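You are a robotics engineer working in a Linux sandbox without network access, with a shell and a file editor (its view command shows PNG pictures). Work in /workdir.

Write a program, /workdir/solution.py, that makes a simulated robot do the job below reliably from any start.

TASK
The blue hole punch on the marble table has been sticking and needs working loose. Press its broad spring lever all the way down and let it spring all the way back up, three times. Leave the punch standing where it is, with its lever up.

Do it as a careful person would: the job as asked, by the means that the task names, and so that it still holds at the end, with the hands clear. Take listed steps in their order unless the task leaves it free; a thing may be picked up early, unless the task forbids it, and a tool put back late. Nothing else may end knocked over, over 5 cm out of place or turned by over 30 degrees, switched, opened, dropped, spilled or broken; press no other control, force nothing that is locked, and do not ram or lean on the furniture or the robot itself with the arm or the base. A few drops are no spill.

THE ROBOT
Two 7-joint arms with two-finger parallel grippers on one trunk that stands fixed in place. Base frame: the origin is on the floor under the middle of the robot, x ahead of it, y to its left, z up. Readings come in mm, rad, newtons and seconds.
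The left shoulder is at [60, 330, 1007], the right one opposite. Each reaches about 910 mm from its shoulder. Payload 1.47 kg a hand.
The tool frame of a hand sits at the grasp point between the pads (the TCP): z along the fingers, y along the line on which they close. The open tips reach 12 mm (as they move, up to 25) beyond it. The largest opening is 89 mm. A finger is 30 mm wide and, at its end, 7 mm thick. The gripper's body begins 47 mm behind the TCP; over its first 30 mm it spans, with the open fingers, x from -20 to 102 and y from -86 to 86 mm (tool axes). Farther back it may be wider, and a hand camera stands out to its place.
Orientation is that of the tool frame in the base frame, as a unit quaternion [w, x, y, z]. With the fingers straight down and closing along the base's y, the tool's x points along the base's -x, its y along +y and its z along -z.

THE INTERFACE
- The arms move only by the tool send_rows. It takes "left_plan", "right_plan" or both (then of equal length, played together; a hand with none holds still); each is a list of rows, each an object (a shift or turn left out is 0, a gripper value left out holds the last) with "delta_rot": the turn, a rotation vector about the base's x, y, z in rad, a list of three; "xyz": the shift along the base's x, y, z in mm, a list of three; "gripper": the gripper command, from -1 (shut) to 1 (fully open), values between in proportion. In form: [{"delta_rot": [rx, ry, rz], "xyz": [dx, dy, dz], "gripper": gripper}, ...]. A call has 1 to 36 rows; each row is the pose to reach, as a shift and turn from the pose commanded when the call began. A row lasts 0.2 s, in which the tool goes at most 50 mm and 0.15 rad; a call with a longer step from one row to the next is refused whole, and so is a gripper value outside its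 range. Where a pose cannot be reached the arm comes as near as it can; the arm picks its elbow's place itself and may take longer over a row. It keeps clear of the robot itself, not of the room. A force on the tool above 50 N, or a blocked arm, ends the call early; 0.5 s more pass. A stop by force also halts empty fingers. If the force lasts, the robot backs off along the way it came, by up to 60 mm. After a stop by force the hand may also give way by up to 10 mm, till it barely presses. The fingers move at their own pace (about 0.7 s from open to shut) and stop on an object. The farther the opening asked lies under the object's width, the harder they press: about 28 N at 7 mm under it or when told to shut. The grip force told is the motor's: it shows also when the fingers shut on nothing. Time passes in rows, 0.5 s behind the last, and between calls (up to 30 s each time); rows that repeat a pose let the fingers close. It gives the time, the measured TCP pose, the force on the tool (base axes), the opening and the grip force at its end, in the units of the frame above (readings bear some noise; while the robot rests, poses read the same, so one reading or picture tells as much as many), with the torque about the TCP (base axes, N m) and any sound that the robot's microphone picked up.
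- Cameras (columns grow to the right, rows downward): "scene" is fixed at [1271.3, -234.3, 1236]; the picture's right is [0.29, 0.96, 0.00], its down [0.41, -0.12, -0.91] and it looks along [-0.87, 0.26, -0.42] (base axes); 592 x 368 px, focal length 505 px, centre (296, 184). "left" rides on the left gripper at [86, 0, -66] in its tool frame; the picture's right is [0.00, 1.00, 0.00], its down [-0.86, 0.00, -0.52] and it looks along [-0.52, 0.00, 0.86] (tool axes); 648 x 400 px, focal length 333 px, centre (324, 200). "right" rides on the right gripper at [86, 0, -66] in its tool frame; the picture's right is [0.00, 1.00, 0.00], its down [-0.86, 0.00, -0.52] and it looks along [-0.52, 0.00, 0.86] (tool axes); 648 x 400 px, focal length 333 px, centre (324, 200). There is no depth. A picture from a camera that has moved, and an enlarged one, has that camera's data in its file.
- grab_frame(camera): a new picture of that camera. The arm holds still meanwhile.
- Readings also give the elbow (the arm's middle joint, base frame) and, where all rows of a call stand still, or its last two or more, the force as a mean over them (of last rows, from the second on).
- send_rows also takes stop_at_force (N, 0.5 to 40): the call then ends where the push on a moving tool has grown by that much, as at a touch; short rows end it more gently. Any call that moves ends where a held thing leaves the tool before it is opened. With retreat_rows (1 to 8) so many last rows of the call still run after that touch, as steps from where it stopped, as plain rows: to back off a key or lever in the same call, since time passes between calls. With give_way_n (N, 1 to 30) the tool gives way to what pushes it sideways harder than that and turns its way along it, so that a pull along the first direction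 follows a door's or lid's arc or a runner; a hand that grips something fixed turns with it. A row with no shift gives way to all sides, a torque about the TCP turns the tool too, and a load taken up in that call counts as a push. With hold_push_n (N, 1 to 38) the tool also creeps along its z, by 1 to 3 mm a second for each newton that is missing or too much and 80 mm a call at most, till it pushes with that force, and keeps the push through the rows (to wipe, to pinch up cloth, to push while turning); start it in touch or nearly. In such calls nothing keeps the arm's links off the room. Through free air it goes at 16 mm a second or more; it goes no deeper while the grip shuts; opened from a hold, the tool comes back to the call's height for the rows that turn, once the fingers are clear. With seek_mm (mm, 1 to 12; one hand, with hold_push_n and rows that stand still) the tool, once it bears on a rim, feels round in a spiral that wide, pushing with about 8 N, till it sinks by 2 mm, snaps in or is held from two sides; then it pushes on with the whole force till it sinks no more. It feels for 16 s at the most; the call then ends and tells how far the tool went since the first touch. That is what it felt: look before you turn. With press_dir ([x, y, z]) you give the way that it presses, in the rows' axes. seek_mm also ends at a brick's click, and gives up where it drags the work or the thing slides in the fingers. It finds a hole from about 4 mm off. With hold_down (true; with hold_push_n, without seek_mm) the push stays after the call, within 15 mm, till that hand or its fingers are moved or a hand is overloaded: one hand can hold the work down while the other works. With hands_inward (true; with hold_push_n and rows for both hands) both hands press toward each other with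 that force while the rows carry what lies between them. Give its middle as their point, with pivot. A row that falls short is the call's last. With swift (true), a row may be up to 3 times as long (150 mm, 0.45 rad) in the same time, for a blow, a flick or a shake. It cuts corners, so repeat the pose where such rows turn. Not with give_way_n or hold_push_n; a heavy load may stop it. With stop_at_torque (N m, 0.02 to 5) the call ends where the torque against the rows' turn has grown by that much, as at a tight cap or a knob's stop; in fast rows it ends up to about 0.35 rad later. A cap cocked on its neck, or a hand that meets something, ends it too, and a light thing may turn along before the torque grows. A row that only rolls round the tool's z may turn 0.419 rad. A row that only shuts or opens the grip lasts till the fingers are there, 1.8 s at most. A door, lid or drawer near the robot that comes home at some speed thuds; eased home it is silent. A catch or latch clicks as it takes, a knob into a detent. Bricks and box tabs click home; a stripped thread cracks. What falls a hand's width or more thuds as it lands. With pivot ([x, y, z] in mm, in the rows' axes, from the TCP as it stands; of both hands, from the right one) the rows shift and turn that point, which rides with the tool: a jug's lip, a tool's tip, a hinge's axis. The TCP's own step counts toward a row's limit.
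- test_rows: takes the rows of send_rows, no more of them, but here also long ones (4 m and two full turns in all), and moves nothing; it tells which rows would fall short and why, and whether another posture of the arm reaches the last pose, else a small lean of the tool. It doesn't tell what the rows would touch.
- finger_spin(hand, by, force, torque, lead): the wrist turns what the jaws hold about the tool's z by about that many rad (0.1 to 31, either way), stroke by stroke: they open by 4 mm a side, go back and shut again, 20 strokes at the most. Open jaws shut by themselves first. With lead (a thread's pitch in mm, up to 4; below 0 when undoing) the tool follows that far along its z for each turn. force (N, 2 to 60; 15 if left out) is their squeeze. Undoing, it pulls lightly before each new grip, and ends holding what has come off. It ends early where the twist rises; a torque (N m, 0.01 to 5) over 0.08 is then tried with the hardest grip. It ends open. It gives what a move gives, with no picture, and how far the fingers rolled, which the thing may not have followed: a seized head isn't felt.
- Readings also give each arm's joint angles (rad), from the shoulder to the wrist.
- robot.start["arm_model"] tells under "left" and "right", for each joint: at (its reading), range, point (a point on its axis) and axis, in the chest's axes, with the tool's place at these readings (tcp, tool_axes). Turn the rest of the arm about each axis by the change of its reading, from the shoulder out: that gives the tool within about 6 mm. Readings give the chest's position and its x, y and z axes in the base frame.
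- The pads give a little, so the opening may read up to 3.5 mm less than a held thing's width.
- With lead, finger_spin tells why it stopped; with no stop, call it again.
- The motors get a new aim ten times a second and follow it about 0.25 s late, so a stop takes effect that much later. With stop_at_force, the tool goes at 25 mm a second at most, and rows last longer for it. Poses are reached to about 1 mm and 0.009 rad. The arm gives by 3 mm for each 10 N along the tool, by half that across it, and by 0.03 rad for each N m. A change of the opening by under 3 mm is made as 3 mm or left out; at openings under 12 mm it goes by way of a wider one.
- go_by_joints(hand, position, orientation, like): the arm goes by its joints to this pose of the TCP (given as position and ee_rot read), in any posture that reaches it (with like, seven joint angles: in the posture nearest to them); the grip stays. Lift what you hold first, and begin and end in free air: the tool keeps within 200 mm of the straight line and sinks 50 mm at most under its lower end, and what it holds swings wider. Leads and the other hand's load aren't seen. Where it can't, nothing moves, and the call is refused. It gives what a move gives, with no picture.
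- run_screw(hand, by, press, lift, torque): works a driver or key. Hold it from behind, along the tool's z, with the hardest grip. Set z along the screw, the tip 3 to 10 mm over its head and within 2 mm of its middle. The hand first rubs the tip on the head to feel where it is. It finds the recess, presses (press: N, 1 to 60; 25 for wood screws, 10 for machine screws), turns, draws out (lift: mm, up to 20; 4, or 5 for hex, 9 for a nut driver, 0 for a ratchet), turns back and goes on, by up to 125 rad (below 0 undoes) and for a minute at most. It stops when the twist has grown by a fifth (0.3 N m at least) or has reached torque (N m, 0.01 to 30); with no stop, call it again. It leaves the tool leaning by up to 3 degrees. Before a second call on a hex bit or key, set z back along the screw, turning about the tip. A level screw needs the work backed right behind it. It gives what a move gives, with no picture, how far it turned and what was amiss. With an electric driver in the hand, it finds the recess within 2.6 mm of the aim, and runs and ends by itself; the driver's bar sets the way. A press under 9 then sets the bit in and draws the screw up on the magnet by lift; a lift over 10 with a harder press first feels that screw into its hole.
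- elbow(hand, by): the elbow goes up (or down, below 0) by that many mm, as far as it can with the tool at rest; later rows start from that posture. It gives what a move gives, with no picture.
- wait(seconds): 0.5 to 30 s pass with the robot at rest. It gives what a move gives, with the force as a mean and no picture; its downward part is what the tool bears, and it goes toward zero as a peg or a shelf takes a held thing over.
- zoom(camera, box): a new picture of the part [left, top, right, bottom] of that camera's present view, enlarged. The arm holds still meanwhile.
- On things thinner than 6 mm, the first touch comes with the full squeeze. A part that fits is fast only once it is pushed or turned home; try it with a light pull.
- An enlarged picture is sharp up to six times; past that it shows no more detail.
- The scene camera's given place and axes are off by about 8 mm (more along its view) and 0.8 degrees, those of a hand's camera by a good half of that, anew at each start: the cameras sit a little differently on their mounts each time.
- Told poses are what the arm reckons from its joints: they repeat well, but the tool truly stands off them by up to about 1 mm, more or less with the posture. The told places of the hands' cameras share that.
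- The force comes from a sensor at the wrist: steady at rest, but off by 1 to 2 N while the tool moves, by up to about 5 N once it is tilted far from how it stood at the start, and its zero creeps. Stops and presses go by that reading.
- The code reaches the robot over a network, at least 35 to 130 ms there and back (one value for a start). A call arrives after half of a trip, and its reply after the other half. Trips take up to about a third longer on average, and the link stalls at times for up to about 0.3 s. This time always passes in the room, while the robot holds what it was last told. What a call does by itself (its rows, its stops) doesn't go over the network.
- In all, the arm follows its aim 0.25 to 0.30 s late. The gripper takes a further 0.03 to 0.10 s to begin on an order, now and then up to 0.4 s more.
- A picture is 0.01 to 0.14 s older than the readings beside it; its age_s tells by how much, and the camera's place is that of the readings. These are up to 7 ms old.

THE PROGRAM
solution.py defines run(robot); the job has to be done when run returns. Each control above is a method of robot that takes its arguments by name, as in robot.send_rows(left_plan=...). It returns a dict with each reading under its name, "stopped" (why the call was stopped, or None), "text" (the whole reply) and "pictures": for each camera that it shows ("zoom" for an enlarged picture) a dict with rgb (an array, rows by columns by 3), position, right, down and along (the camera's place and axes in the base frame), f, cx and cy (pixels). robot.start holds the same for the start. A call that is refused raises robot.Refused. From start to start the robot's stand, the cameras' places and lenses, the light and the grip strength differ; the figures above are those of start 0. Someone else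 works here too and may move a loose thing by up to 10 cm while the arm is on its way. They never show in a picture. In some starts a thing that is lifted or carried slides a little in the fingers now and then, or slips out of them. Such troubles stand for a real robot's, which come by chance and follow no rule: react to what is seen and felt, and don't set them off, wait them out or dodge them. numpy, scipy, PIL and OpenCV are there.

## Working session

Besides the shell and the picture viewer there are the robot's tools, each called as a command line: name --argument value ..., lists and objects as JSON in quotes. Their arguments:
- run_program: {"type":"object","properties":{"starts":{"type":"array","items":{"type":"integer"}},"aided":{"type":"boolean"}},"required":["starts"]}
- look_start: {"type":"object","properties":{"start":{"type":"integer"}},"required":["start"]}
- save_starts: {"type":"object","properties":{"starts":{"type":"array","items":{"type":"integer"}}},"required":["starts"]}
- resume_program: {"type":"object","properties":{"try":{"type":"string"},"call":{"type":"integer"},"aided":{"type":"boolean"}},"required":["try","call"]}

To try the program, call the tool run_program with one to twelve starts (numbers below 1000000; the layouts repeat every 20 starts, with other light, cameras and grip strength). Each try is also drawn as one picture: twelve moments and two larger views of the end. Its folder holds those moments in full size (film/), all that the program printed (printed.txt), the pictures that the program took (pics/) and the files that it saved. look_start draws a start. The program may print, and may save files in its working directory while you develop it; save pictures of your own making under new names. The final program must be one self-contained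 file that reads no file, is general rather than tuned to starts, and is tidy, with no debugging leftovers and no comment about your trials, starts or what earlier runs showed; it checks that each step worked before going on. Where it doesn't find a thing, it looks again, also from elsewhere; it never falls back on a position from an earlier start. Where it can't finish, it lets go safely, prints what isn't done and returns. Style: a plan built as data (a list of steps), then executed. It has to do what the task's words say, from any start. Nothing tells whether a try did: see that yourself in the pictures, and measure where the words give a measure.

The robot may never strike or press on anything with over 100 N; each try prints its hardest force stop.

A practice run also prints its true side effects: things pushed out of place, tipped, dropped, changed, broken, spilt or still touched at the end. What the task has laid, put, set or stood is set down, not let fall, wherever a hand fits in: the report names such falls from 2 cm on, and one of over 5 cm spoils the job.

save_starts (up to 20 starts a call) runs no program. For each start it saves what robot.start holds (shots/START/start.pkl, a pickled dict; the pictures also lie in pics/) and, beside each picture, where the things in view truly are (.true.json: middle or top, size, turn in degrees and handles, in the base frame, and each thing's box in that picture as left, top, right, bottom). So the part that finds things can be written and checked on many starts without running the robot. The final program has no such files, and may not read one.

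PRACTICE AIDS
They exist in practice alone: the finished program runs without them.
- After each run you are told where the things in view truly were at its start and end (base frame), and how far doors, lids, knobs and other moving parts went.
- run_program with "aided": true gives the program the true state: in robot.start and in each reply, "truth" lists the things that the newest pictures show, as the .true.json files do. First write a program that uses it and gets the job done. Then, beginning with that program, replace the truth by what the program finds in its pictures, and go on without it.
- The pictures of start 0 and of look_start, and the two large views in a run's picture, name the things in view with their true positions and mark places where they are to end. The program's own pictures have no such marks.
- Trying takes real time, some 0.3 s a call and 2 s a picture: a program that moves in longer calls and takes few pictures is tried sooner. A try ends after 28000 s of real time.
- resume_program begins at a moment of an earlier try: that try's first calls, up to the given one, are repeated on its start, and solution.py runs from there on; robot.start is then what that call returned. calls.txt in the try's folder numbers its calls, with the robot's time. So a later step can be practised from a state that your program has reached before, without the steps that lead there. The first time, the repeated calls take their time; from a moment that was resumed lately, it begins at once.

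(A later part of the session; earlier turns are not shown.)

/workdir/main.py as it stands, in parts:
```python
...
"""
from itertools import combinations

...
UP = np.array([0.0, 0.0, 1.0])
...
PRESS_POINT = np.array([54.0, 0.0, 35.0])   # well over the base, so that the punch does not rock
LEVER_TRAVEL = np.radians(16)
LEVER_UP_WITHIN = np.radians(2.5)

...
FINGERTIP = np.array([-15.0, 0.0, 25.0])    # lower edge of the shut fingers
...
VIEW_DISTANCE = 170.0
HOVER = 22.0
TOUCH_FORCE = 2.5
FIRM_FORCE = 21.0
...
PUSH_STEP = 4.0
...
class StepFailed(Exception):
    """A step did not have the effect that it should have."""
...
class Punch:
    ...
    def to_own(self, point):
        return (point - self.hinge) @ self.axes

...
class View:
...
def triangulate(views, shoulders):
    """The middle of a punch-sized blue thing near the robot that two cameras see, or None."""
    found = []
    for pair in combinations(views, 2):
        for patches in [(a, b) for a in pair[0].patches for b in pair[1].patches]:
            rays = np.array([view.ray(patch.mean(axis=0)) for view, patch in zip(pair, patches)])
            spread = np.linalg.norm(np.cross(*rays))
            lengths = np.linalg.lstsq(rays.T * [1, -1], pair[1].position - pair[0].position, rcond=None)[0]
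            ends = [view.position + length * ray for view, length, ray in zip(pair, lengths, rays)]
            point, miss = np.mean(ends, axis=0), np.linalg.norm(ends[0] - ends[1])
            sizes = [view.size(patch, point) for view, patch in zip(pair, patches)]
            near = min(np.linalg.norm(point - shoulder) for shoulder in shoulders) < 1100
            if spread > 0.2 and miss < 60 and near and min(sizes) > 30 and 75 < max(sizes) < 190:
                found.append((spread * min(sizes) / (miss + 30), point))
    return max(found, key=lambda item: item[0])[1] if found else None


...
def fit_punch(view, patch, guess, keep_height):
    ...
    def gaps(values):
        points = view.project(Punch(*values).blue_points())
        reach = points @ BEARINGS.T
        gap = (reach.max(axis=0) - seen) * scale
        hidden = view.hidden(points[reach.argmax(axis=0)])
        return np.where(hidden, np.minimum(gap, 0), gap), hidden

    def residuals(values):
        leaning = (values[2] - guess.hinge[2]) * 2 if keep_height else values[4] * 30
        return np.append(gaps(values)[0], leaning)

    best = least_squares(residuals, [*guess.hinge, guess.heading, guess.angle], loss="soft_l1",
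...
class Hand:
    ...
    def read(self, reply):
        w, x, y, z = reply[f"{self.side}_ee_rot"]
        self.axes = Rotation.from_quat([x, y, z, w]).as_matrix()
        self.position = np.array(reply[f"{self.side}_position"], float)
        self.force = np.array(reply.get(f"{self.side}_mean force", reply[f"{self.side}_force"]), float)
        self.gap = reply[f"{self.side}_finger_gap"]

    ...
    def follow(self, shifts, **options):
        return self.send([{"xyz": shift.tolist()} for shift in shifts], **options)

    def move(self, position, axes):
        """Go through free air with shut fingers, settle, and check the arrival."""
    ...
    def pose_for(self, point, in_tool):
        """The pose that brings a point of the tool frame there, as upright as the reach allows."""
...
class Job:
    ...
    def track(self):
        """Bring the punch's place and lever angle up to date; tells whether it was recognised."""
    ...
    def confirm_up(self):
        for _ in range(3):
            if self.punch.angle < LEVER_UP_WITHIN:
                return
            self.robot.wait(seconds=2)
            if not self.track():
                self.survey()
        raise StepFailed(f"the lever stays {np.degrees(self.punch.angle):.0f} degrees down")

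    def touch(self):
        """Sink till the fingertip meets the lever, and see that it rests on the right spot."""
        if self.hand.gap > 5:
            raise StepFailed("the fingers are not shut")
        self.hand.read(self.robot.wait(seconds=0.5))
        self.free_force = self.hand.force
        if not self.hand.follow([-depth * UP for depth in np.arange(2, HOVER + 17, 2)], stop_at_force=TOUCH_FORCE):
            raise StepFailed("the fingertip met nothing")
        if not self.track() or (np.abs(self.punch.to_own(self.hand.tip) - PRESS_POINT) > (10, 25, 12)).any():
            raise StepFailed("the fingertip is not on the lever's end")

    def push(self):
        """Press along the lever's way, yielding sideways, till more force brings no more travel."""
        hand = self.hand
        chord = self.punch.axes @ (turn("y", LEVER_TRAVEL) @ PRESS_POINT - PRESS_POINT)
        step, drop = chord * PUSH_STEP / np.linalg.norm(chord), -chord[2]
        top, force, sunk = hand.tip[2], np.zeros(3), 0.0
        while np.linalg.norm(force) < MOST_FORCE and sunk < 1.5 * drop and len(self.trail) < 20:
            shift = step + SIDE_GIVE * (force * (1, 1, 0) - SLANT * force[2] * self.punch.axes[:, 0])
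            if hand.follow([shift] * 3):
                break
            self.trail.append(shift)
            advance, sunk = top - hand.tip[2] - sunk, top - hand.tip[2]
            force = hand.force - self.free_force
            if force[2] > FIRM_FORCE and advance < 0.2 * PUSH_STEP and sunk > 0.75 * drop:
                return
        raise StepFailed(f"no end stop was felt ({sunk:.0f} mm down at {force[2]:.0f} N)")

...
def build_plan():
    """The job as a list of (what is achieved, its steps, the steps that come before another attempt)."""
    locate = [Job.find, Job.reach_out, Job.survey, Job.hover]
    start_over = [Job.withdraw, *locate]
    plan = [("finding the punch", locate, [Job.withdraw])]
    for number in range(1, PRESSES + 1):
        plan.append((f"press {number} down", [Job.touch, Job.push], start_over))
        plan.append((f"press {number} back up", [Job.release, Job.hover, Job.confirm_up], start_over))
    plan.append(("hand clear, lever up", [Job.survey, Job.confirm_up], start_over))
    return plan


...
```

```bash
cd /workdir; python3 summ.py runs/006_*
```

```text
runs/006_start0 {'left'} lean 40 full presses 3 up pivots ['[889.0, 0.0, 794.0]']
    Fx -1.7..2.4 Fz max 24.4 fit0 ([885.9, 3.3, 795.3], 179.8, -0.11, 0.2) ang -0.3..0.6 misfit max 0.28 surveys 2
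    ['Done: the lever went down and up 3 times.']
runs/006_start10 {'left'} lean 20 full presses 3 up pivots ['[789.0, 0.0, 794.0]']
    Fx -3.0..1.4 Fz max 22.9 fit0 ([789.1, 2.4, 800.0], 179.9, 0.98, 0.37) ang -0.2..1.0 misfit max 0.37 surveys 2
    ['Done: the lever went down and up 3 times.']
runs/006_start11 {'left'} lean 30 full presses 3 up pivots ['[839.0, 0.0, 794.0]']
    Fx -1.1..2.6 Fz max 23.2 fit0 ([840.0, -3.5, 798.5], 180.3, -0.24, 0.29) ang -0.2..1.0 misfit max 0.34 surveys 2
    ['Done: the lever went down and up 3 times.']
runs/006_start12 {'left'} lean 45 full presses 3 up pivots ['[889.0, 0.0, 794.0]']
    Fx -1.8..2.0 Fz max 22.0 fit0 ([892.3, 8.6, 786.4], 180.3, -0.69, 0.18) ang -0.7..-0.1 misfit max 0.25 surveys 2
    ['Done: the lever went down and up 3 times.']
runs/006_start13 {'left'} lean 20 full presses 3 up pivots ['[789.0, 0.0, 794.0]']
    Fx -1.4..2.6 Fz max 21.5 fit0 ([787.8, 1.7, 785.0], 180.0, 0.45, 0.25) ang -0.8..0.5 misfit max 0.3 surveys 2
    ['Done: the lever went down and up 3 times.']
runs/006_start3 {'left'} lean 40 full presses 3 up pivots ['[889.0, 0.0, 794.0]']
    Fx -1.0..2.7 Fz max 22.9 fit0 ([882.9, 2.4, 790.8], 180.0, -0.44, 0.21) ang -0.6..0.4 misfit max 0.27 surveys 2
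    ['Done: the lever went down and up 3 times.']
runs/006_start4 {'right'} lean 20 full presses 3 up pivots ['[789.0, 0.0, 794.0]']
    Fx -1.9..2.9 Fz max 23.4 fit0 ([784.4, 1.4, 797.4], 180.4, 0.98, 0.26) ang -0.4..1.0 misfit max 0.34 surveys 2
    ['Done: the lever went down and up 3 times.']
runs/006_start5 {'right'} lean 30 full presses 3 up pivots ['[839.0, 0.0, 794.0]']
    Fx -2.3..1.7 Fz max 23.3 fit0 ([833.0, 0.1, 788.7], 179.3, 0.03, 0.24) ang -0.2..0.3 misfit max 0.31 surveys 2
    ['Done: the lever went down and up 3 times.']
runs/006_start6 {'left'} lean 45 full presses 3 up pivots ['[889.0, 0.0, 794.0]']
    Fx -1.9..1.4 Fz max 22.1 fit0 ([885.6, -4.4, 783.9], 179.8, -0.21, 0.21) ang -0.2..0.4 misfit max 0.27 surveys 2
    ['Done: the lever went down and up 3 times.']
runs/006_start7 {'right'} lean 20 full presses 3 up pivots ['[789.0, 0.0, 794.0]']
    Fx -1.9..1.8 Fz max 23.0 fit0 ([787.7, -0.8, 797.5], 180.1, 0.77, 0.26) ang -0.4..1.0 misfit max 0.35 surveys 2
    ['Done: the lever went down and up 3 times.']
runs/006_start8 {'right'} lean 30 full presses 3 up pivots ['[839.0, 0.0, 794.0]']
    Fx -2.3..1.5 Fz max 23.1 fit0 ([834.5, 3.7, 789.5], 180.4, -0.28, 0.25) ang -0.3..0.0 misfit max 0.31 surveys 2
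    ['Done: the lever went down and up 3 times.']
runs/006_start9 {'left'} lean 45 full presses 3 up pivots ['[889.0, 0.0, 794.0]']
    Fx -1.5..1.8 Fz max 21.7 fit0 ([889.5, -3.3, 797.9], 179.7, 0.01, 0.3) ang -0.1..0.2 misfit max 0.34 surveys 2
    ['Done: the lever went down and up 3 times.']
```

```bash
cd /workdir; python3 - <<'E'
s=open('main.py').read()
def rep(a,b):
    global s
    assert s.count(a)==1,a
    s=s.replace(a,b)
rep("LEVER_UP_WITHIN = np.radians(2.5)","ANGLE_WITHIN = np.radians(2.5)              # how well a picture tells the lever's angle")
rep("self.punch.angle < LEVER_UP_WITHIN","self.punch.angle < ANGLE_WITHIN")
rep("HOVER = 22.0\n","HOVER = 30.0\nHEIGHT_WITHIN = 22.0                        # how far a seen height may be off\n")
rep("""        if not self.hand.follow([-depth * UP for depth in np.arange(2, HOVER + 17, 2)], stop_at_force=TOUCH_FORCE):
            raise StepFailed("the fingertip met nothing")
        if not self.track() or (np.abs(self.punch.to_own(self.hand.tip) - PRESS_POINT) > (10, 25, 12)).any():
            raise StepFailed("the fingertip is not on the lever's end")
""","""        descent = [-depth * UP for depth in np.arange(2, HOVER + HEIGHT_WITHIN + 5, 2)]
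        if not self.hand.follow(descent, stop_at_force=TOUCH_FORCE):
            raise StepFailed("the fingertip met nothing")
        if not self.track():
            raise StepFailed("the punch is not seen under the fingertip")
        if (np.abs(self.punch.to_own(self.hand.tip) - PRESS_POINT) > (8, 25, HEIGHT_WITHIN)).any():
            raise StepFailed("the fingertip is off the press point")
""")
rep("sunk < 1.5 * drop and len(self.trail) < 20:","sunk < drop + HEIGHT_WITHIN and len(self.trail) < 24:")
rep("""            if force[2] > FIRM_FORCE and advance < 0.2 * PUSH_STEP and sunk > 0.75 * drop:
                return
""","""            if force[2] > FIRM_FORCE and advance < 0.2 * PUSH_STEP:
                if 0.85 < sunk / drop < 1.3 or (self.track() and self.punch.angle > LEVER_TRAVEL - ANGLE_WITHIN):
                    return
""")
rep("""    plan.append(("hand clear, lever up", [Job.survey, Job.confirm_up], start_over))
""","""    plan.append(("last look at the lever", [Job.survey, Job.confirm_up], start_over))
    plan.append(("hands clear", [Job.withdraw], []))
""")
open('main.py','w').write(s)
E
cat > faults.py <<'E'


# ---- fault injection (development only)
_run = run
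def once(name, before=None, after=None, nth=1):
    f = getattr(Job, name); n = [0]
    def g(self):
        n[0] += 1
        if n[0] == nth and before: print("INJECT: before", name); before(self)
        r = f(self)
        if n[0] == nth and after: print("INJECT: after", name); after(self)
        return r
    setattr(Job, name, g)
def shift_spot(d):
    def f(j): j.spot = j.spot + d
    return f
def shift_punch(d):
    def f(j): j.spot = j.spot + d; j.punch.hinge += d
    return f
def displace(d):
    def f(j):
        shift_punch(d)(j); j.hand.move(j.hand.position + d, j.hand.axes)
    return f
def shove(robot, side, a, b):
    h = Hand(robot, side); h.move(*h.halfway)
    h.move(*h.pose_for(a + 120 * UP, FINGERTIP)); h.move(*h.pose_for(a, FINGERTIP))
    h.follow([(b - a) * t for t in np.linspace(0, 1, 25)])
    h.follow([(a - b) / np.linalg.norm(a - b) * t for t in (10, 20, 30)])
    h.follow([t * UP for t in (40, 80, 120)]); h.move(*h.halfway); h.move(*h.home)
def blind(j): j.start_views = j.start_views[:1]
def run(robot):
    k = int(round(robot.start["left_position"][0] * 10)); A = np.array
    P = A([t for t in robot.start["truth"] if "now" in t][0]["pivot"])
    fresh = lambda j: setattr(j, "start_views", None)
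    if k == 3730:   # 1
        once("find", before=blind); once("survey", before=shift_spot(A([100., 0, 0]))); once("touch", before=displace(A([0., 90, 0])), nth=2)
    if k == 4145:   # 2
        once("survey", before=shift_spot(A([-100., 0, 0]))); once("hover", before=shift_punch(A([-70., 70, 0]))); once("touch", after=lambda j: j.hand.follow([10 * UP] * 3), nth=2)
    if k == 3659:   # 3
        once("survey", before=shift_spot(A([0., 100, 0]))); once("hover", before=shift_punch(A([-100., 0, 0]))); once("touch", after=lambda j: j.hand.follow([-9 * UP] * 3), nth=3)
    if k == 4343:   # 4
        once("hover", before=shift_punch(A([100., 0, 0]))); once("touch", before=displace(A([25., 0, 0])), nth=2)
    if k == 3635:   # 5
        shove(robot, "right", P + [-5, -100, -27], P + [-5, 40, -27]); once("find", before=fresh)
    if k == 3686:   # 7
        shove(robot, "left", P + [-60, 100, -27], P + [-60, -30, -27]); once("find", before=fresh)
    if k == 4578:   # 6
        shove(robot, "right", P + [-125, -30, -27], P + [-25, -30, -27]); once("find", before=fresh)
    _run(robot)
    print("." * 2500)
E
cat main.py dbg.py faults.py > solution.py
```

```text
(no output)
```

run_program --starts '[1,2,3,4,5,6,7]' --aided true

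```text
start 1: the program ran to its end; ended at 109 s after 78 calls; force stops 0; side effects: none; picture: runs/007_start1/film.png
truly, at the start (base frame, mm): hole punch lever middle [750.0, 0.0, 818.0], turned to -0.0 degrees (shut 0.0, open 16.0)
truly, at the end (base frame, mm): hole punch lever middle [750.0, 0.0, 818.0], turned to -0.0 degrees (shut 0.0, open 16.0)
truly, parts that move: hole punch lever turns from 0 (shut) to 16 (open) degrees: -0 at the start, -0 to 16 on the way, -0 at the end
..........................................................................................................................................................................................................................................................................................................................................................................................................................................................................................................................................................................................................................................................................................................................................................................................................................................................................................................................................................................................................................................................................................................................................................................................................................................................................................................................................................................................................................................................................................................................................................................................................................................................................................................................................................................................................................................................................................................................................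.........................................................................................................................................................................................................................................................................................................................................................................................................................................................................................................................................................................................................................................................

start 2: the program ran to its end; ended at 108 s after 75 calls; force stops 0; side effects: none; picture: runs/007_start2/film.png
truly, at the start (base frame, mm): hole punch lever middle [800.0, 0.0, 818.0], turned to -0.0 degrees (shut 0.0, open 16.0)
truly, at the end (base frame, mm): hole punch lever middle [799.0, 0.0, 818.0], turned to -0.0 degrees (shut 0.0, open 16.0)
truly, parts that move: hole punch lever turns from 0 (shut) to 16 (open) degrees: -0 at the start, -0 to 16 on the way, -0 at the end
.......................................................................................................................................................................................................................................................................................................................................................................................................................................................................................................................................................................................................................................................................................................................................................................................................................................................................................................................................................................................................................................................................................................................................................................................................................................................................................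............................................................................................................................................................................................................................................................................................................................................................................................................................................................................................................................................................................................................................................................................................................................................................................................................................................................................................................................................................................................................................................................................................................................................................................................................................................................................................................

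start 3: the program ran to its end; ended at 103 s after 74 calls; force stops 0; side effects: none; picture: runs/007_start3/film.png
truly, at the start (base frame, mm): hole punch lever middle [850.0, 0.0, 818.0], turned to -0.0 degrees (shut 0.0, open 16.0)
truly, at the end (base frame, mm): hole punch lever middle [850.0, 0.0, 818.0], turned to -0.0 degrees (shut 0.0, open 16.0)
truly, parts that move: hole punch lever turns from 0 (shut) to 16 (open) degrees: -0 at the start, -0 to 16 on the way, -0 at the end
..................................................................................................................................................................................................................................................................................................................................................................................................................................................................................................................................................................................................................................................................................................................................................................................................................................................................................................................................................................................................................................................................................................................................................................................................................................................................................................................................................................................................................................................................................................................................................................................................................................................................................................................................................................................................................................................................................................................................................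.................................................................................................................................................................................................................................................................................................................................................................................................................................................................................................................................................................................................................................................

start 4: the program ran to its end; ended at 118 s after 81 calls; force stops 0; side effects: none; picture: runs/007_start4/film.png
truly, at the start (base frame, mm): hole punch lever middle [750.0, 0.0, 818.0], turned to -0.0 degrees (shut 0.0, open 16.0)
truly, at the end (base frame, mm): hole punch lever middle [750.0, 0.0, 818.0], turned to -0.0 degrees (shut 0.0, open 16.0)
truly, parts that move: hole punch lever turns from 0 (shut) to 16 (open) degrees: -0 at the start, -0 to 16 on the way, -0 at the end
...............................................................................................................................................................................................................................................................................................................................................................................................................................................................................................................................................................................................................................................................................................................................................................................................................................................................................................................................................................................................................................................................................................................................................................................................................................................................................................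....................................................................................................................................................................................................................................................................................................................................................................................................................................................................................................................................................................................................................................................................................................................................................................................................................................................................................................................................................................................................................................................................................................................................................................................................................................................................................................

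start 5: the program ran to its end; ended at 118 s after 74 calls; force stops 0; side effects: hole punch was pushed out of place; picture: runs/007_start5/film.png
truly, at the start (base frame, mm): hole punch lever middle [800.0, 0.0, 818.0], turned to -0.0 degrees (shut 0.0, open 16.0)
truly, at the end (base frame, mm): hole punch lever middle [815.0, 121.0, 818.0], turned to -0.0 degrees (shut 0.0, open 16.0)
truly, parts that move: hole punch lever turns from 0 (shut) to 16 (open) degrees: -0 at the start, -0 to 16 on the way, -0 at the end
..................................................................................................................................................................................................................................................................................................................................................................................................................................................................................................................................................................................................................................................................................................................................................................................................................................................................................................................................................................................................................................................................................................................................................................................................................................................................................................................................................................................................................................................................................................................................................................................................................................................................................................................................................................................................................................................................................................................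.................................................................................................................................................................................................................................................................................................................................................................................................................................................................................................................................................................................................................................................................................

start 6: the program ran to its end; ended at 111 s after 75 calls; force stops 0; side effects: none; picture: runs/007_start6/film.png
truly, at the start (base frame, mm): hole punch lever middle [850.0, 0.0, 818.0], turned to -0.0 degrees (shut 0.0, open 16.0)
truly, at the end (base frame, mm): hole punch lever middle [857.0, 2.0, 818.0], turned to -0.0 degrees (shut 0.0, open 16.0)
truly, parts that move: hole punch lever turns from 0 (shut) to 16 (open) degrees: -0 at the start, -0 to 16 on the way, -0 at the end
...............................................................................................................................................................................................................................................................................................................................................................................................................................................................................................................................................................................................................................................................................................................................................................................................................................................................................................................................................................................................................................................................................................................................................................................................................................................................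....................................................................................................................................................................................................................................................................................................................................................................................................................................................................................................................................................................................................................................................................................................................................................................................................................................................................................................................................................................................................................................................................................................................................................................................................................................................................................................................................

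start 7: the program ran to its end; ended at 119 s after 72 calls; force stops 0; side effects: hole punch was pushed out of place; picture: runs/007_start7/film.png
truly, at the start (base frame, mm): hole punch lever middle [750.0, 0.0, 818.0], turned to -0.0 degrees (shut 0.0, open 16.0)
truly, at the end (base frame, mm): hole punch lever middle [795.0, -81.0, 818.0], turned to -0.0 degrees (shut 0.0, open 16.0)
truly, parts that move: hole punch lever turns from 0 (shut) to 16 (open) degrees: -0 at the start, -0 to 16 on the way, -0 at the end
..................................................................................................................................................................................................................................................................................................................................................................................................................................................................................................................................................................................................................................................................................................................................................................................................................................................................................................................................................................................................................................................................................................................................................................................................................................................................................................................................................................................................................................................................................................................................................................................................................................................................................................................................................................................................................................................................................................................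.................................................................................................................................................................................................................................................................................................................................................................................................................................................................................................................................................................................................................................................................................
```

```bash
cd /workdir; python3 summ.py runs/007_* | cut -c1-420; for s in 2 3; do echo == $s; grep -E "^(INJ|surv|hover|touch|push|release|with|press|find)|fit " runs/007_start$s/printed.txt | uniq | head -36 | cut -c1-100; done
```

```text
runs/007_start1 {'left', 'right'} lean 20 full presses 3 up pivots ['[789.0, 0.0, 794.0]']
    Fx -1.9..2.1 Fz max 23.8 fit0 ([792.0, -2.3, 791.6], 180.5, 0.66, 0.18) ang 0.0..1.1 misfit max 0.33 surveys 3
    ['INJECT: before find', 'INJECT: before survey', 'INJECT: before touch', 'press 2 down: the right hand did not get to [744.  91. 888.] (out of reach)', 'Done: the lever went down and up 3 times.']
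runs/007_start2 {'left'} lean 30 full presses 3 up pivots ['[839.0, 0.0, 794.0]']
    Fx -1.7..1.8 Fz max 24.0 fit0 ([838.7, -1.4, 794.9], 180.0, 0.11, 0.24) ang -11.6..16.5 misfit max inf surveys 3
    ['INJECT: before survey', 'INJECT: before hover', 'INJECT: after touch', 'Done: the lever went down and up 3 times.']
runs/007_start3 {'left'} lean 40 full presses 3 up pivots ['[889.0, 0.0, 794.0]']
    Fx -1.6..2.4 Fz max 23.0 fit0 ([882.9, 0.4, 791.4], 179.8, 0.13, 0.32) ang -25.1..0.4 misfit max inf surveys 3
    ['INJECT: before survey', 'INJECT: before hover', 'INJECT: after touch', 'Done: the lever went down and up 3 times.']
runs/007_start4 {'right'} lean 20 full presses 3 up pivots ['[789.0, 0.0, 794.0]']
    Fx -1.5..2.7 Fz max 25.3 fit0 ([784.4, 1.4, 797.4], 180.4, 0.98, 0.26) ang -0.7..250.9 misfit max inf surveys 4
    ['INJECT: before hover', 'INJECT: before touch', 'press 2 down: the fingertip is off the press point', 'Done: the lever went down and up 3 times.']
runs/007_start5 {'left', 'right'} lean 25 full presses 3 up pivots ['[839.0, 0.0, 794.0]', '[851.0, 108.0, 794.0]', '[852.0, 108.0, 794.0]']
    Fx -2.4..1.7 Fz max 24.2 fit0 ([848.2, 108.3, 784.6], 160.3, 1.17, 0.26) ang 0.2..1.2 misfit max 0.27 surveys 2
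    ['INJECT: before find', 'Done: the lever went down and up 3 times.']
runs/007_start6 {'left', 'right'} lean 45 full presses 3 up pivots ['[889.0, 0.0, 794.0]', '[896.0, 3.0, 794.0]', '[896.0, 4.0, 794.0]']
    Fx -2.4..1.8 Fz max 22.4 fit0 ([893.1, -0.5, 783.6], 182.2, -0.58, 0.23) ang -0.6..0.5 misfit max 0.33 surveys 2
    ['INJECT: before find', 'Done: the lever went down and up 3 times.']
runs/007_start7 {'left', 'right'} lean 20 full presses 3 up pivots ['[789.0, 0.0, 794.0]', '[790.0, 0.0, 794.0]', '[826.0, -58.0, 794.0]']
    Fx -1.7..1.4 Fz max 22.0 fit0 ([824.8, -59.1, 797.6], 215.9, 0.89, 0.25) ang 0.1..0.9 misfit max 0.29 surveys 2
    ['INJECT: before find', 'Done: the lever went down and up 3 times.']
== 2
find
INJECT: before survey
survey
  fit False [838.7  -1.4 794.9] head 180.0 ang 0.11 misfit 0.24
INJECT: before hover
hover
  fit True [834.5   2.4 798.9] head 186.6 ang -11.63 misfit inf
survey
  fit False [839.   -1.4 794.9] head 180.0 ang 0.60 misfit 0.22
  fit True [837.7  -1.  795. ] head 179.9 ang 0.22 misfit 0.22
touch
  fit True [837.9  -1.2 795.3] head 179.8 ang 0.25 misfit 0.23
push
release
hover
  fit True [837.6  -1.  795.3] head 179.9 ang 0.32 misfit 0.25
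touch
  fit True [838.   -1.4 795.5] head 179.8 ang 0.38 misfit 0.21
INJECT: after touch
push
  fit True [837.3  -0.9 795.5] head 180.1 ang 16.51 misfit 0.20
release
hover
  fit True [837.7  -1.5 795.4] head 179.9 ang 0.58 misfit 0.28
touch
  fit True [837.6  -1.2 795.7] head 180.1 ang 0.15 misfit 0.28
push
release
hover
  fit True [837.5  -1.3 795.5] head 179.9 ang 0.64 misfit 0.27
survey
  fit False [838.7  -1.6 794.7] head 180.0 ang 0.13 misfit 0.20
withdraw
release
== 3
find
INJECT: before survey
survey
  fit False [882.9   0.4 791.4] head 179.8 ang 0.13 misfit 0.32
  fit False [883.    2.1 790.7] head 179.9 ang -0.20 misfit 0.18
INJECT: before hover
hover
  fit True [1898.1  126.9  790.7] head 245.5 ang -25.06 misfit inf
survey
  fit False [883.    2.4 791.7] head 179.9 ang -0.08 misfit 0.22
  fit True [882.5   2.5 790.9] head 180.1 ang 0.39 misfit 0.29
touch
  fit True [882.2   2.5 790.8] head 180.1 ang 0.08 misfit 0.23
push
release
hover
  fit True [882.5   2.5 790.6] head 180.0 ang 0.30 misfit 0.23
touch
  fit True [882.1   2.5 790.7] head 180.1 ang -0.02 misfit 0.20
push
release
hover
  fit True [882.3   2.  790.6] head 180.1 ang 0.35 misfit 0.30
touch
  fit True [882.1   2.3 790.6] head 180.1 ang 0.00 misfit 0.23
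INJECT: after touch
push
release
hover
  fit True [882.4   2.1 790.5] head 180.0 ang 0.24 misfit 0.29
survey
  fit False [882.5   1.8 791. ] head 180.0 ang -0.77 misfit 0.21
withdraw
release
```

View /workdir/runs/007_start7/film.png

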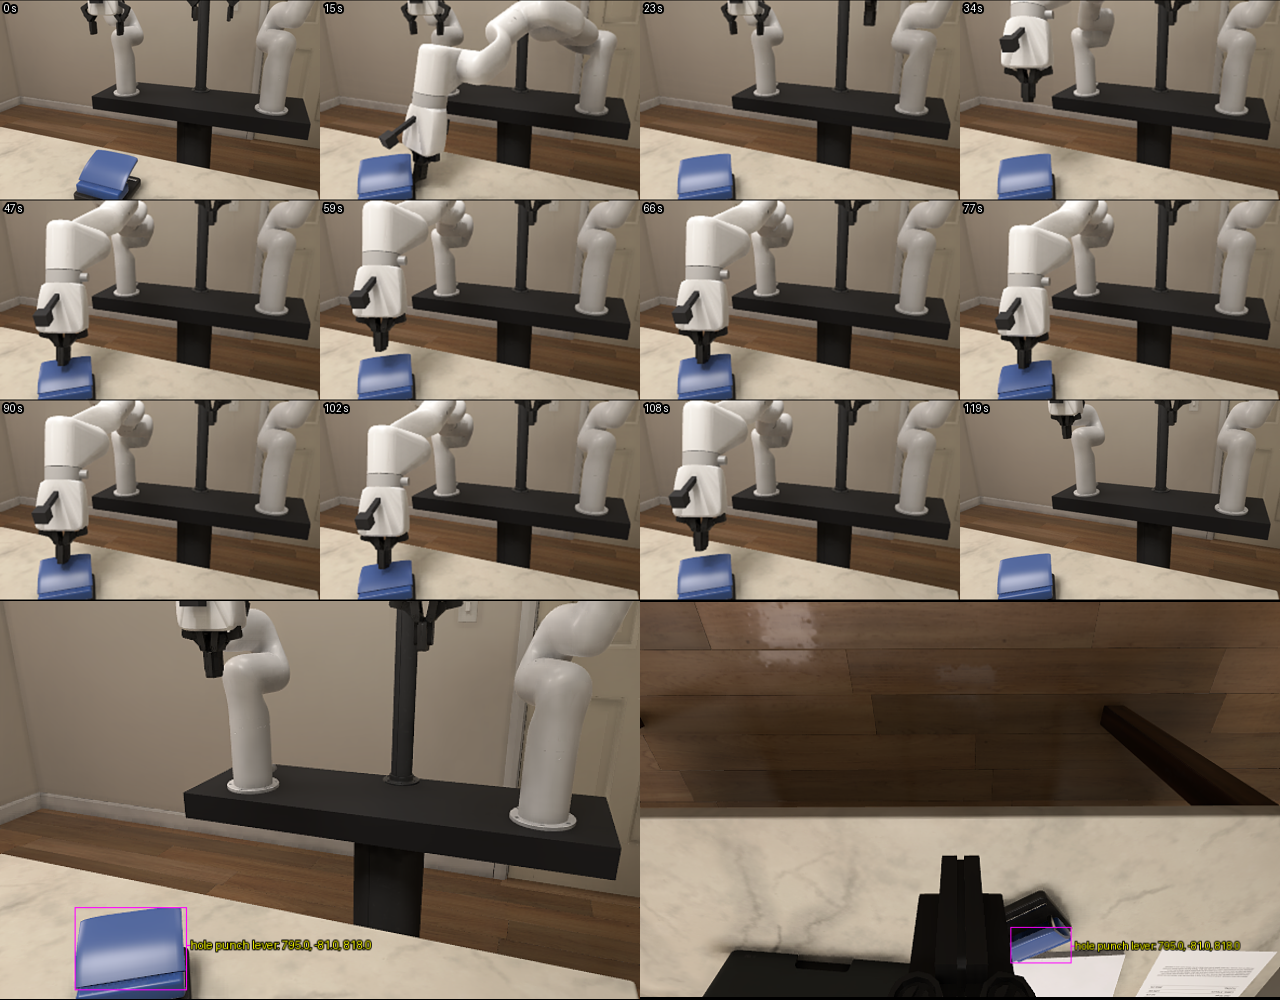

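```bash
cd /workdir; python3 - <<'E'
s=open('main.py').read()
def rep(a,b):
    global s
    assert s.count(a)==1,a
    s=s.replace(a,b)
rep("""LEVER_TRAVEL - ANGLE_WITHIN):
                    return
""","""LEVER_TRAVEL - ANGLE_WITHIN):
                    print(f"Lever at its stop, {sunk:.1f} mm down under {force[2]:.0f} N.")
                    return
""")
rep("""            if self.punch.angle < ANGLE_WITHIN:
                return
""","""            if self.punch.angle < ANGLE_WITHIN:
                print(f"Lever up, seen at {np.degrees(self.punch.angle):.1f} degrees.")
                return
""")
rep("from itertools import combinations","from itertools import combinations, product")
rep("for patches in [(a, b) for a in pair[0].patches for b in pair[1].patches]:","for patches in product(pair[0].patches, pair[1].patches):")
rep("""        leaning = (values[2] - guess.hinge[2]) * 2 if keep_height else values[4] * 30
        return np.append(gaps(values)[0], leaning)
""","""        # One picture trades height against lever angle, so one of the two is held near what is expected.
        prior = (values[2] - guess.hinge[2]) * 2 if keep_height else values[4] * 30
        return np.append(gaps(values)[0], prior)
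""")
open('main.py','w').write(s)
E
cp main.py solution.py; python3 -m py_compile solution.py; sed -n 1,50p solution.py; sed -n '/^class Job/,$p' solution.py
```

```text
"""Work a hole punch loose: press its lever fully down and let it spring up, three times.

The punch is found by its blue outline. One hand then presses near the lever's free end
with shut fingertips, feels for the hard stop, lifts off and looks whether the lever is up.
Lengths are in mm, angles in rad, forces in N.
"""
from itertools import combinations, product

import cv2
import numpy as np
from scipy.optimize import least_squares
from scipy.spatial.transform import Rotation

PRESSES = 3
ATTEMPTS = 4
UP = np.array([0.0, 0.0, 1.0])

# The punch's own frame: origin in the middle of the hinge, x toward the lever's free end, z up.
# The points outline one half of its blue parts, with the lever up.
LEVER_HALF = [(-2.2, 53.8, 4.7), (20, 53.8, 21.2), (40, 53.8, 29.4), (60, 53.8, 35.4),
              (70.1, 53, 37.5), (71.1, 53, 33.2), (76, 26.5, 35.8), (77.7, 0, 35.9)]
BLOCK_HALF = [(-16.1, 48.8, 1.9), (-14.1, 50.8, 1.9), (-14.1, 48.8, 3.8), (25.3, 50.8, 1.9),
              (-16.1, 48.8, -15.9), (-14.1, 50.8, -15.9), (25.3, 50.8, -15.9)]
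LEVER, BLOCK = (np.vstack([half, np.multiply(half, (1, -1, 1))]) for half in (LEVER_HALF, BLOCK_HALF))
MIDDLE = np.array([35.0, 0.0, 22.0])
PRESS_POINT = np.array([54.0, 0.0, 35.0])   # well over the base, so that the punch does not rock
LEVER_TRAVEL = np.radians(16)
ANGLE_WITHIN = np.radians(2.5)              # how well a picture tells the lever's angle

# The hand works with its camera on top. These points are in the tool frame.
FINGERTIP = np.array([-15.0, 0.0, 25.0])    # lower edge of the shut fingers
WRIST = np.array([-76.0, 0.0, -247.0])
EASY_REACH = 618.0                          # shoulder to wrist, with the elbow still bent
LEANS = np.radians(np.arange(15, 66, 5))

VIEW_DISTANCE = 170.0
HOVER = 30.0
HEIGHT_WITHIN = 22.0                        # how far a seen height may be off
TOUCH_FORCE = 2.5
FIRM_FORCE = 21.0
MOST_FORCE = 34.0
PUSH_STEP = 4.0
SIDE_GIVE = 0.35                            # mm for each N of sideways force
SLANT = 0.15                                # share of the push that aims at the base's middle

BLUENESS = 0.17
FIT_WITHIN = 1.5                            # mean misfit of the outline, mm
BEARINGS = np.array([(np.cos(a), np.sin(a)) for a in np.radians(np.arange(0, 360, 5))])
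SEARCH_TURNS = [(0.3, 0.0), (0.3, 0.5), (0.3, -0.5)]    # lean and heading of both hands

class Job:
    def __init__(self, robot):
        self.robot = robot
        self.hands = [Hand(robot, side) for side in ("left", "right")]
        self.start_views = [View(picture) for picture in robot.start["pictures"].values()]
        self.hand = None        # the hand that is out over the table
        self.spot = None        # rough middle of the punch
        self.punch = None
        self.free_force = None
        self.trail = []         # shifts commanded since the fingertip met the lever

    def look(self, camera):
        return View(self.robot.grab_frame(camera=camera)["pictures"][camera])

    def look_with_all(self):
        return [self.look(camera) for camera in ("scene", "left", "right")]

    def find(self):
        """Place the punch roughly from afar, turning the hands' cameras about if it doesn't show."""
        shoulders = [hand.shoulder for hand in self.hands]
        self.spot = triangulate(self.start_views or self.look_with_all(), shoulders)
        self.start_views = None
        for lean, heading in SEARCH_TURNS:
            if self.spot is not None:
                return
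            for hand in self.hands:
                hand.move(hand.home[0], turn("z", heading) @ turn("y", -lean) @ hand.home[1])
            self.spot = triangulate(self.look_with_all(), shoulders)
        if self.spot is None:
            raise StepFailed("no blue punch is in sight")

    def reach_out(self):
        self.hand = min(self.hands, key=lambda hand: np.linalg.norm(self.spot - hand.shoulder))
        self.hand.move(*self.hand.halfway)

    def survey(self):
        """Measure the punch's place, height and heading from above, following it if it is off centre."""
        distance = VIEW_DISTANCE
        for _ in range(5):
            self.hand.move(*self.hand.pose_for(self.spot, np.array([0.0, 0.0, distance])))
            view = self.look(self.hand.side)
            patch = nearest_patch(view, self.spot)
            if patch is None:
                distance = VIEW_DISTANCE + 110
                continue
            ray = view.ray(patch.mean(axis=0))
            self.spot = view.position + ray * (self.spot[2] - view.position[2]) / ray[2]
            guesses = [Punch(*(self.spot - turn("z", heading) @ MIDDLE), heading, 0.0)
                       for heading in np.radians(np.arange(0, 360, 45))]
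            punch, misfit = min((fit_punch(view, patch, guess, keep_height=False) for guess in guesses),
                                key=lambda fit: fit[1])
            if misfit < FIT_WITHIN:
                self.punch, self.spot = punch, punch.to_base(MIDDLE)
                aside = np.linalg.norm(np.cross(self.spot - self.hand.position, self.hand.axes[:, 2]))
                if distance == VIEW_DISTANCE and aside < 40:
                    return
            distance = VIEW_DISTANCE
        raise StepFailed("the punch's outline could not be measured")

    def track(self):
        """Bring the punch's place and lever angle up to date; tells whether it was recognised."""
        view = self.look(self.hand.side)
        patch = nearest_patch(view, self.spot)
        if patch is None:
            return False
        punch, misfit = fit_punch(view, patch, self.punch, keep_height=True)
        if misfit >= FIT_WITHIN:
            return False
        self.punch, self.spot = punch, punch.to_base(MIDDLE)
        return True

    def hover_point(self):
        return self.punch.to_base(PRESS_POINT) + HOVER * UP

    def hover(self):
        """Hold the fingertip over the press point, until a picture from there agrees."""
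        for _ in range(4):
            target = self.hover_point()
            if np.linalg.norm(target - self.hand.tip) > 3:
                self.hand.move(*self.hand.pose_for(target, FINGERTIP))
            if not self.track():
                self.survey()
            elif np.linalg.norm(self.hover_point() - self.hand.tip) < 6:
                return
        raise StepFailed("the fingertip did not get over the lever")

    def confirm_up(self):
        for _ in range(3):
            if self.punch.angle < ANGLE_WITHIN:
                print(f"Lever up, seen at {np.degrees(self.punch.angle):.1f} degrees.")
                return
            self.robot.wait(seconds=2)
            if not self.track():
                self.survey()
        raise StepFailed(f"the lever stays {np.degrees(self.punch.angle):.0f} degrees down")

    def touch(self):
        """Sink till the fingertip meets the lever, and see that it rests on the right spot."""
        if self.hand.gap > 5:
            raise StepFailed("the fingers are not shut")
        self.hand.read(self.robot.wait(seconds=0.5))
        self.free_force = self.hand.force
        descent = [-depth * UP for depth in np.arange(2, HOVER + HEIGHT_WITHIN + 5, 2)]
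        if not self.hand.follow(descent, stop_at_force=TOUCH_FORCE):
            raise StepFailed("the fingertip met nothing")
        if not self.track():
            raise StepFailed("the punch is not seen under the fingertip")
        if (np.abs(self.punch.to_own(self.hand.tip) - PRESS_POINT) > (8, 25, HEIGHT_WITHIN)).any():
            raise StepFailed("the fingertip is off the press point")

    def push(self):
        """Press along the lever's way, yielding sideways, till more force brings no more travel."""
        hand = self.hand
        chord = self.punch.axes @ (turn("y", LEVER_TRAVEL) @ PRESS_POINT - PRESS_POINT)
        step, drop = chord * PUSH_STEP / np.linalg.norm(chord), -chord[2]
        top, force, sunk = hand.tip[2], np.zeros(3), 0.0
        while np.linalg.norm(force) < MOST_FORCE and sunk < drop + HEIGHT_WITHIN and len(self.trail) < 24:
            shift = step + SIDE_GIVE * (force * (1, 1, 0) - SLANT * force[2] * self.punch.axes[:, 0])
            if hand.follow([shift] * 3):
                break
            self.trail.append(shift)
            advance, sunk = top - hand.tip[2] - sunk, top - hand.tip[2]
            force = hand.force - self.free_force
            if force[2] > FIRM_FORCE and advance < 0.2 * PUSH_STEP:
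                if 0.85 < sunk / drop < 1.3 or (self.track() and self.punch.angle > LEVER_TRAVEL - ANGLE_WITHIN):
                    print(f"Lever at its stop, {sunk:.1f} mm down under {force[2]:.0f} N.")
                    return
        raise StepFailed(f"no end stop was felt ({sunk:.0f} mm down at {force[2]:.0f} N)")

    def release(self):
        """Go back the way of the press and lift off, so that the spring raises the lever."""
        if self.trail:
            shifts = [-shift for shift in reversed(self.trail)] + [HOVER / 2 * UP] * 2 + [0 * UP] * 2
            self.trail = []
            self.hand.follow(np.cumsum(shifts, axis=0))

    def withdraw(self):
        """Let go and take the working hand back to where it began."""
        if self.hand is not None:
            self.release()
            self.hand.follow([height * UP for height in (20, 40, 60)])
            self.hand.move(*self.hand.halfway)
            self.hand.move(*self.hand.home)
            self.hand = None


def build_plan():
    """The job as a list of (what is achieved, its steps, the steps that come before another attempt)."""
    locate = [Job.find, Job.reach_out, Job.survey, Job.hover]
    start_over = [Job.withdraw, *locate]
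    plan = [("finding the punch", locate, [Job.withdraw])]
    for number in range(1, PRESSES + 1):
        plan.append((f"press {number} down", [Job.touch, Job.push], start_over))
        plan.append((f"press {number} back up", [Job.release, Job.hover, Job.confirm_up], start_over))
    plan.append(("last look at the lever", [Job.survey, Job.confirm_up], start_over))
    plan.append(("hands clear", [Job.withdraw], []))
    return plan


def achieve(job, title, steps, recovery):
    for attempt in range(ATTEMPTS):
        try:
            for step in (recovery if attempt else []) + steps:
                step(job)
            return True
        except (StepFailed, job.robot.Refused) as trouble:
            print(f"{title}: {trouble}")
    return False


def run(robot):
    job = Job(robot)
    plan = build_plan()
    for index, stage in enumerate(plan):
        if not achieve(job, *stage):
            achieve(job, "letting go", [Job.withdraw], [])
            print("Not done:", "; ".join(title for title, _, _ in plan[index:]))
            return
    print(f"Done: the lever went down and up {PRESSES} times.")
```

run_program --starts '[1014,2035,3056,4077,5098,6119,7120,8141,9162,10183,11204,12225]'

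```text
start 1014: the program ran to its end; ended at 90 s after 61 calls; force stops 0; side effects: none; picture: runs/008_start1014/film.png
truly, at the start (base frame, mm): hole punch lever middle [800.0, 0.0, 818.0], turned to -0.0 degrees (shut 0.0, open 16.0)
truly, at the end (base frame, mm): hole punch lever middle [800.0, 0.0, 818.0], turned to -0.0 degrees (shut 0.0, open 16.0)
truly, parts that move: hole punch lever turns from 0 (shut) to 16 (open) degrees: -0 at the start, -0 to 16 on the way, -0 at the end
Lever at its stop, 16.9 mm down under 24 N.
Lever up, seen at 0.8 degrees.
Lever at its stop, 16.9 mm down under 23 N.
Lever up, seen at 1.0 degrees.
Lever at its stop, 16.4 mm down under 24 N.
Lever up, seen at 1.1 degrees.
Lever up, seen at 0.7 degrees.
Done: the lever went down and up 3 times.

start 2035: the program ran to its end; ended at 98 s after 65 calls; force stops 0; side effects: none; picture: runs/008_start2035/film.png
truly, at the start (base frame, mm): hole punch lever middle [850.0, 0.0, 818.0], turned to -0.0 degrees (shut 0.0, open 16.0)
truly, at the end (base frame, mm): hole punch lever middle [849.0, 0.0, 818.0], turned to -0.0 degrees (shut 0.0, open 16.0)
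truly, parts that move: hole punch lever turns from 0 (shut) to 16 (open) degrees: -0 at the start, -0 to 16 on the way, -0 at the end
Lever at its stop, 17.9 mm down under 22 N.
Lever up, seen at 0.5 degrees.
Lever at its stop, 18.0 mm down under 21 N.
Lever up, seen at 0.5 degrees.
Lever at its stop, 17.8 mm down under 24 N.
Lever up, seen at 0.5 degrees.
Lever up, seen at -0.1 degrees.
Done: the lever went down and up 3 times.

start 3056: the program ran to its end; ended at 96 s after 61 calls; force stops 0; side effects: none; picture: runs/008_start3056/film.png
truly, at the start (base frame, mm): hole punch lever middle [750.0, 0.0, 818.0], turned to -0.0 degrees (shut 0.0, open 16.0)
truly, at the end (base frame, mm): hole punch lever middle [750.0, 0.0, 818.0], turned to -0.0 degrees (shut 0.0, open 16.0)
truly, parts that move: hole punch lever turns from 0 (shut) to 16 (open) degrees: -0 at the start, -0 to 16 on the way, -0 at the end
Lever at its stop, 15.8 mm down under 24 N.
Lever up, seen at -0.3 degrees.
Lever at its stop, 16.6 mm down under 23 N.
Lever up, seen at -0.3 degrees.
Lever at its stop, 16.1 mm down under 24 N.
Lever up, seen at -0.3 degrees.
Lever up, seen at 0.4 degrees.
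Done: the lever went down and up 3 times.

start 4077: the program ran to its end; ended at 94 s after 64 calls; force stops 0; side effects: none; picture: runs/008_start4077/film.png
truly, at the start (base frame, mm): hole punch lever middle [800.0, 0.0, 818.0], turned to -0.0 degrees (shut 0.0, open 16.0)
truly, at the end (base frame, mm): hole punch lever middle [800.0, 0.0, 818.0], turned to -0.0 degrees (shut 0.0, open 16.0)
truly, parts that move: hole punch lever turns from 0 (shut) to 16 (open) degrees: -0 at the start, -0 to 16 on the way, -0 at the end
Lever at its stop, 17.0 mm down under 23 N.
Lever up, seen at -0.4 degrees.
Lever at its stop, 17.2 mm down under 23 N.
Lever up, seen at -0.3 degrees.
Lever at its stop, 17.3 mm down under 23 N.
Lever up, seen at -0.2 degrees.
Lever up, seen at -0.2 degrees.
Done: the lever went down and up 3 times.

start 5098: the program ran to its end; ended at 93 s after 61 calls; force stops 0; side effects: none; picture: runs/008_start5098/film.png
truly, at the start (base frame, mm): hole punch lever middle [800.0, 0.0, 818.0], turned to -0.0 degrees (shut 0.0, open 16.0)
truly, at the end (base frame, mm): hole punch lever middle [800.0, 0.0, 818.0], turned to -0.0 degrees (shut 0.0, open 16.0)
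truly, parts that move: hole punch lever turns from 0 (shut) to 16 (open) degrees: -0 at the start, -0 to 16 on the way, -0 at the end
Lever at its stop, 18.0 mm down under 22 N.
Lever up, seen at 0.1 degrees.
Lever at its stop, 18.0 mm down under 22 N.
Lever up, seen at 0.2 degrees.
Lever at its stop, 18.1 mm down under 22 N.
Lever up, seen at 0.4 degrees.
Lever up, seen at 0.2 degrees.
Done: the lever went down and up 3 times.

start 6119: the program ran to its end; ended at 90 s after 61 calls; force stops 0; side effects: none; picture: runs/008_start6119/film.png
truly, at the start (base frame, mm): hole punch lever middle [800.0, 0.0, 818.0], turned to -0.0 degrees (shut 0.0, open 16.0)
truly, at the end (base frame, mm): hole punch lever middle [800.0, 0.0, 818.0], turned to -0.0 degrees (shut 0.0, open 16.0)
truly, parts that move: hole punch lever turns from 0 (shut) to 16 (open) degrees: -0 at the start, -0 to 16 on the way, -0 at the end
Lever at its stop, 17.4 mm down under 23 N.
Lever up, seen at 0.7 degrees.
Lever at its stop, 17.6 mm down under 24 N.
Lever up, seen at 1.0 degrees.
Lever at its stop, 17.6 mm down under 23 N.
Lever up, seen at 0.7 degrees.
Lever up, seen at 0.4 degrees.
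Done: the lever went down and up 3 times.

start 7120: the program ran to its end; ended at 95 s after 65 calls; force stops 0; side effects: none; picture: runs/008_start7120/film.png
truly, at the start (base frame, mm): hole punch lever middle [850.0, 0.0, 818.0], turned to -0.0 degrees (shut 0.0, open 16.0)
truly, at the end (base frame, mm): hole punch lever middle [850.0, -1.0, 818.0], turned to -0.0 degrees (shut 0.0, open 16.0)
truly, parts that move: hole punch lever turns from 0 (shut) to 16 (open) degrees: -0 at the start, -0 to 16 on the way, -0 at the end
Lever at its stop, 16.9 mm down under 21 N.
Lever up, seen at 0.4 degrees.
Lever at its stop, 16.8 mm down under 21 N.
Lever up, seen at 0.7 degrees.
Lever at its stop, 17.3 mm down under 24 N.
Lever up, seen at 0.7 degrees.
Lever up, seen at 0.2 degrees.
Done: the lever went down and up 3 times.

start 8141: the program ran to its end; ended at 92 s after 59 calls; force stops 0; side effects: none; picture: runs/008_start8141/film.png
truly, at the start (base frame, mm): hole punch lever middle [750.0, 0.0, 818.0], turned to -0.0 degrees (shut 0.0, open 16.0)
truly, at the end (base frame, mm): hole punch lever middle [750.0, 0.0, 818.0], turned to -0.0 degrees (shut 0.0, open 16.0)
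truly, parts that move: hole punch lever turns from 0 (shut) to 16 (open) degrees: -0 at the start, -0 to 16 on the way, -0 at the end
Lever at its stop, 17.4 mm down under 21 N.
Lever up, seen at 0.4 degrees.
Lever at its stop, 17.7 mm down under 21 N.
Lever up, seen at 0.8 degrees.
Lever at its stop, 17.5 mm down under 25 N.
Lever up, seen at 0.5 degrees.
Lever up, seen at 0.7 degrees.
Done: the lever went down and up 3 times.

start 9162: the program ran to its end; ended at 95 s after 63 calls; force stops 0; side effects: none; picture: runs/008_start9162/film.png
truly, at the start (base frame, mm): hole punch lever middle [800.0, 0.0, 818.0], turned to -0.0 degrees (shut 0.0, open 16.0)
truly, at the end (base frame, mm): hole punch lever middle [800.0, 0.0, 818.0], turned to -0.0 degrees (shut 0.0, open 16.0)
truly, parts that move: hole punch lever turns from 0 (shut) to 16 (open) degrees: -0 at the start, -0 to 16 on the way, -0 at the end
Lever at its stop, 16.7 mm down under 24 N.
Lever up, seen at 1.0 degrees.
Lever at its stop, 16.9 mm down under 21 N.
Lever up, seen at 1.2 degrees.
Lever at its stop, 16.9 mm down under 24 N.
Lever up, seen at 1.0 degrees.
Lever up, seen at 0.5 degrees.
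Done: the lever went down and up 3 times.

start 10183: the program ran to its end; ended at 95 s after 64 calls; force stops 0; side effects: none; picture: runs/008_start10183/film.png
truly, at the start (base frame, mm): hole punch lever middle [850.0, 0.0, 818.0], turned to -0.0 degrees (shut 0.0, open 16.0)
truly, at the end (base frame, mm): hole punch lever middle [850.0, 0.0, 818.0], turned to -0.0 degrees (shut 0.0, open 16.0)
truly, parts that move: hole punch lever turns from 0 (shut) to 16 (open) degrees: -0 at the start, -0 to 16 on the way, -0 at the end
Lever at its stop, 17.0 mm down under 22 N.
Lever up, seen at -0.5 degrees.
Lever at its stop, 16.3 mm down under 23 N.
Lever up, seen at -0.2 degrees.
Lever at its stop, 16.6 mm down under 23 N.
Lever up, seen at -0.4 degrees.
Lever up, seen at -0.7 degrees.
Done: the lever went down and up 3 times.

start 11204: the program ran to its end; ended at 84 s after 57 calls; force stops 0; side effects: none; picture: runs/008_start11204/film.png
truly, at the start (base frame, mm): hole punch lever middle [750.0, 0.0, 818.0], turned to -0.0 degrees (shut 0.0, open 16.0)
truly, at the end (base frame, mm): hole punch lever middle [750.0, 0.0, 818.0], turned to -0.0 degrees (shut 0.0, open 16.0)
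truly, parts that move: hole punch lever turns from 0 (shut) to 16 (open) degrees: -0 at the start, -0 to 16 on the way, -0 at the end
Lever at its stop, 15.8 mm down under 22 N.
Lever up, seen at 0.5 degrees.
Lever at its stop, 15.3 mm down under 25 N.
Lever up, seen at 0.6 degrees.
Lever at its stop, 15.3 mm down under 24 N.
Lever up, seen at 0.7 degrees.
Lever up, seen at 0.9 degrees.
Done: the lever went down and up 3 times.

start 12225: the program ran to its end; ended at 95 s after 64 calls; force stops 0; side effects: none; picture: runs/008_start12225/film.png
truly, at the start (base frame, mm): hole punch lever middle [800.0, 0.0, 818.0], turned to -0.0 degrees (shut 0.0, open 16.0)
truly, at the end (base frame, mm): hole punch lever middle [800.0, 0.0, 818.0], turned to -0.0 degrees (shut 0.0, open 16.0)
truly, parts that move: hole punch lever turns from 0 (shut) to 16 (open) degrees: -0 at the start, -0 to 16 on the way, -0 at the end
Lever at its stop, 17.7 mm down under 23 N.
Lever up, seen at 1.0 degrees.
Lever at its stop, 18.0 mm down under 21 N.
Lever up, seen at 1.2 degrees.
Lever at its stop, 17.7 mm down under 22 N.
Lever up, seen at 1.1 degrees.
Lever up, seen at 0.7 degrees.
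Done: the lever went down and up 3 times.
```

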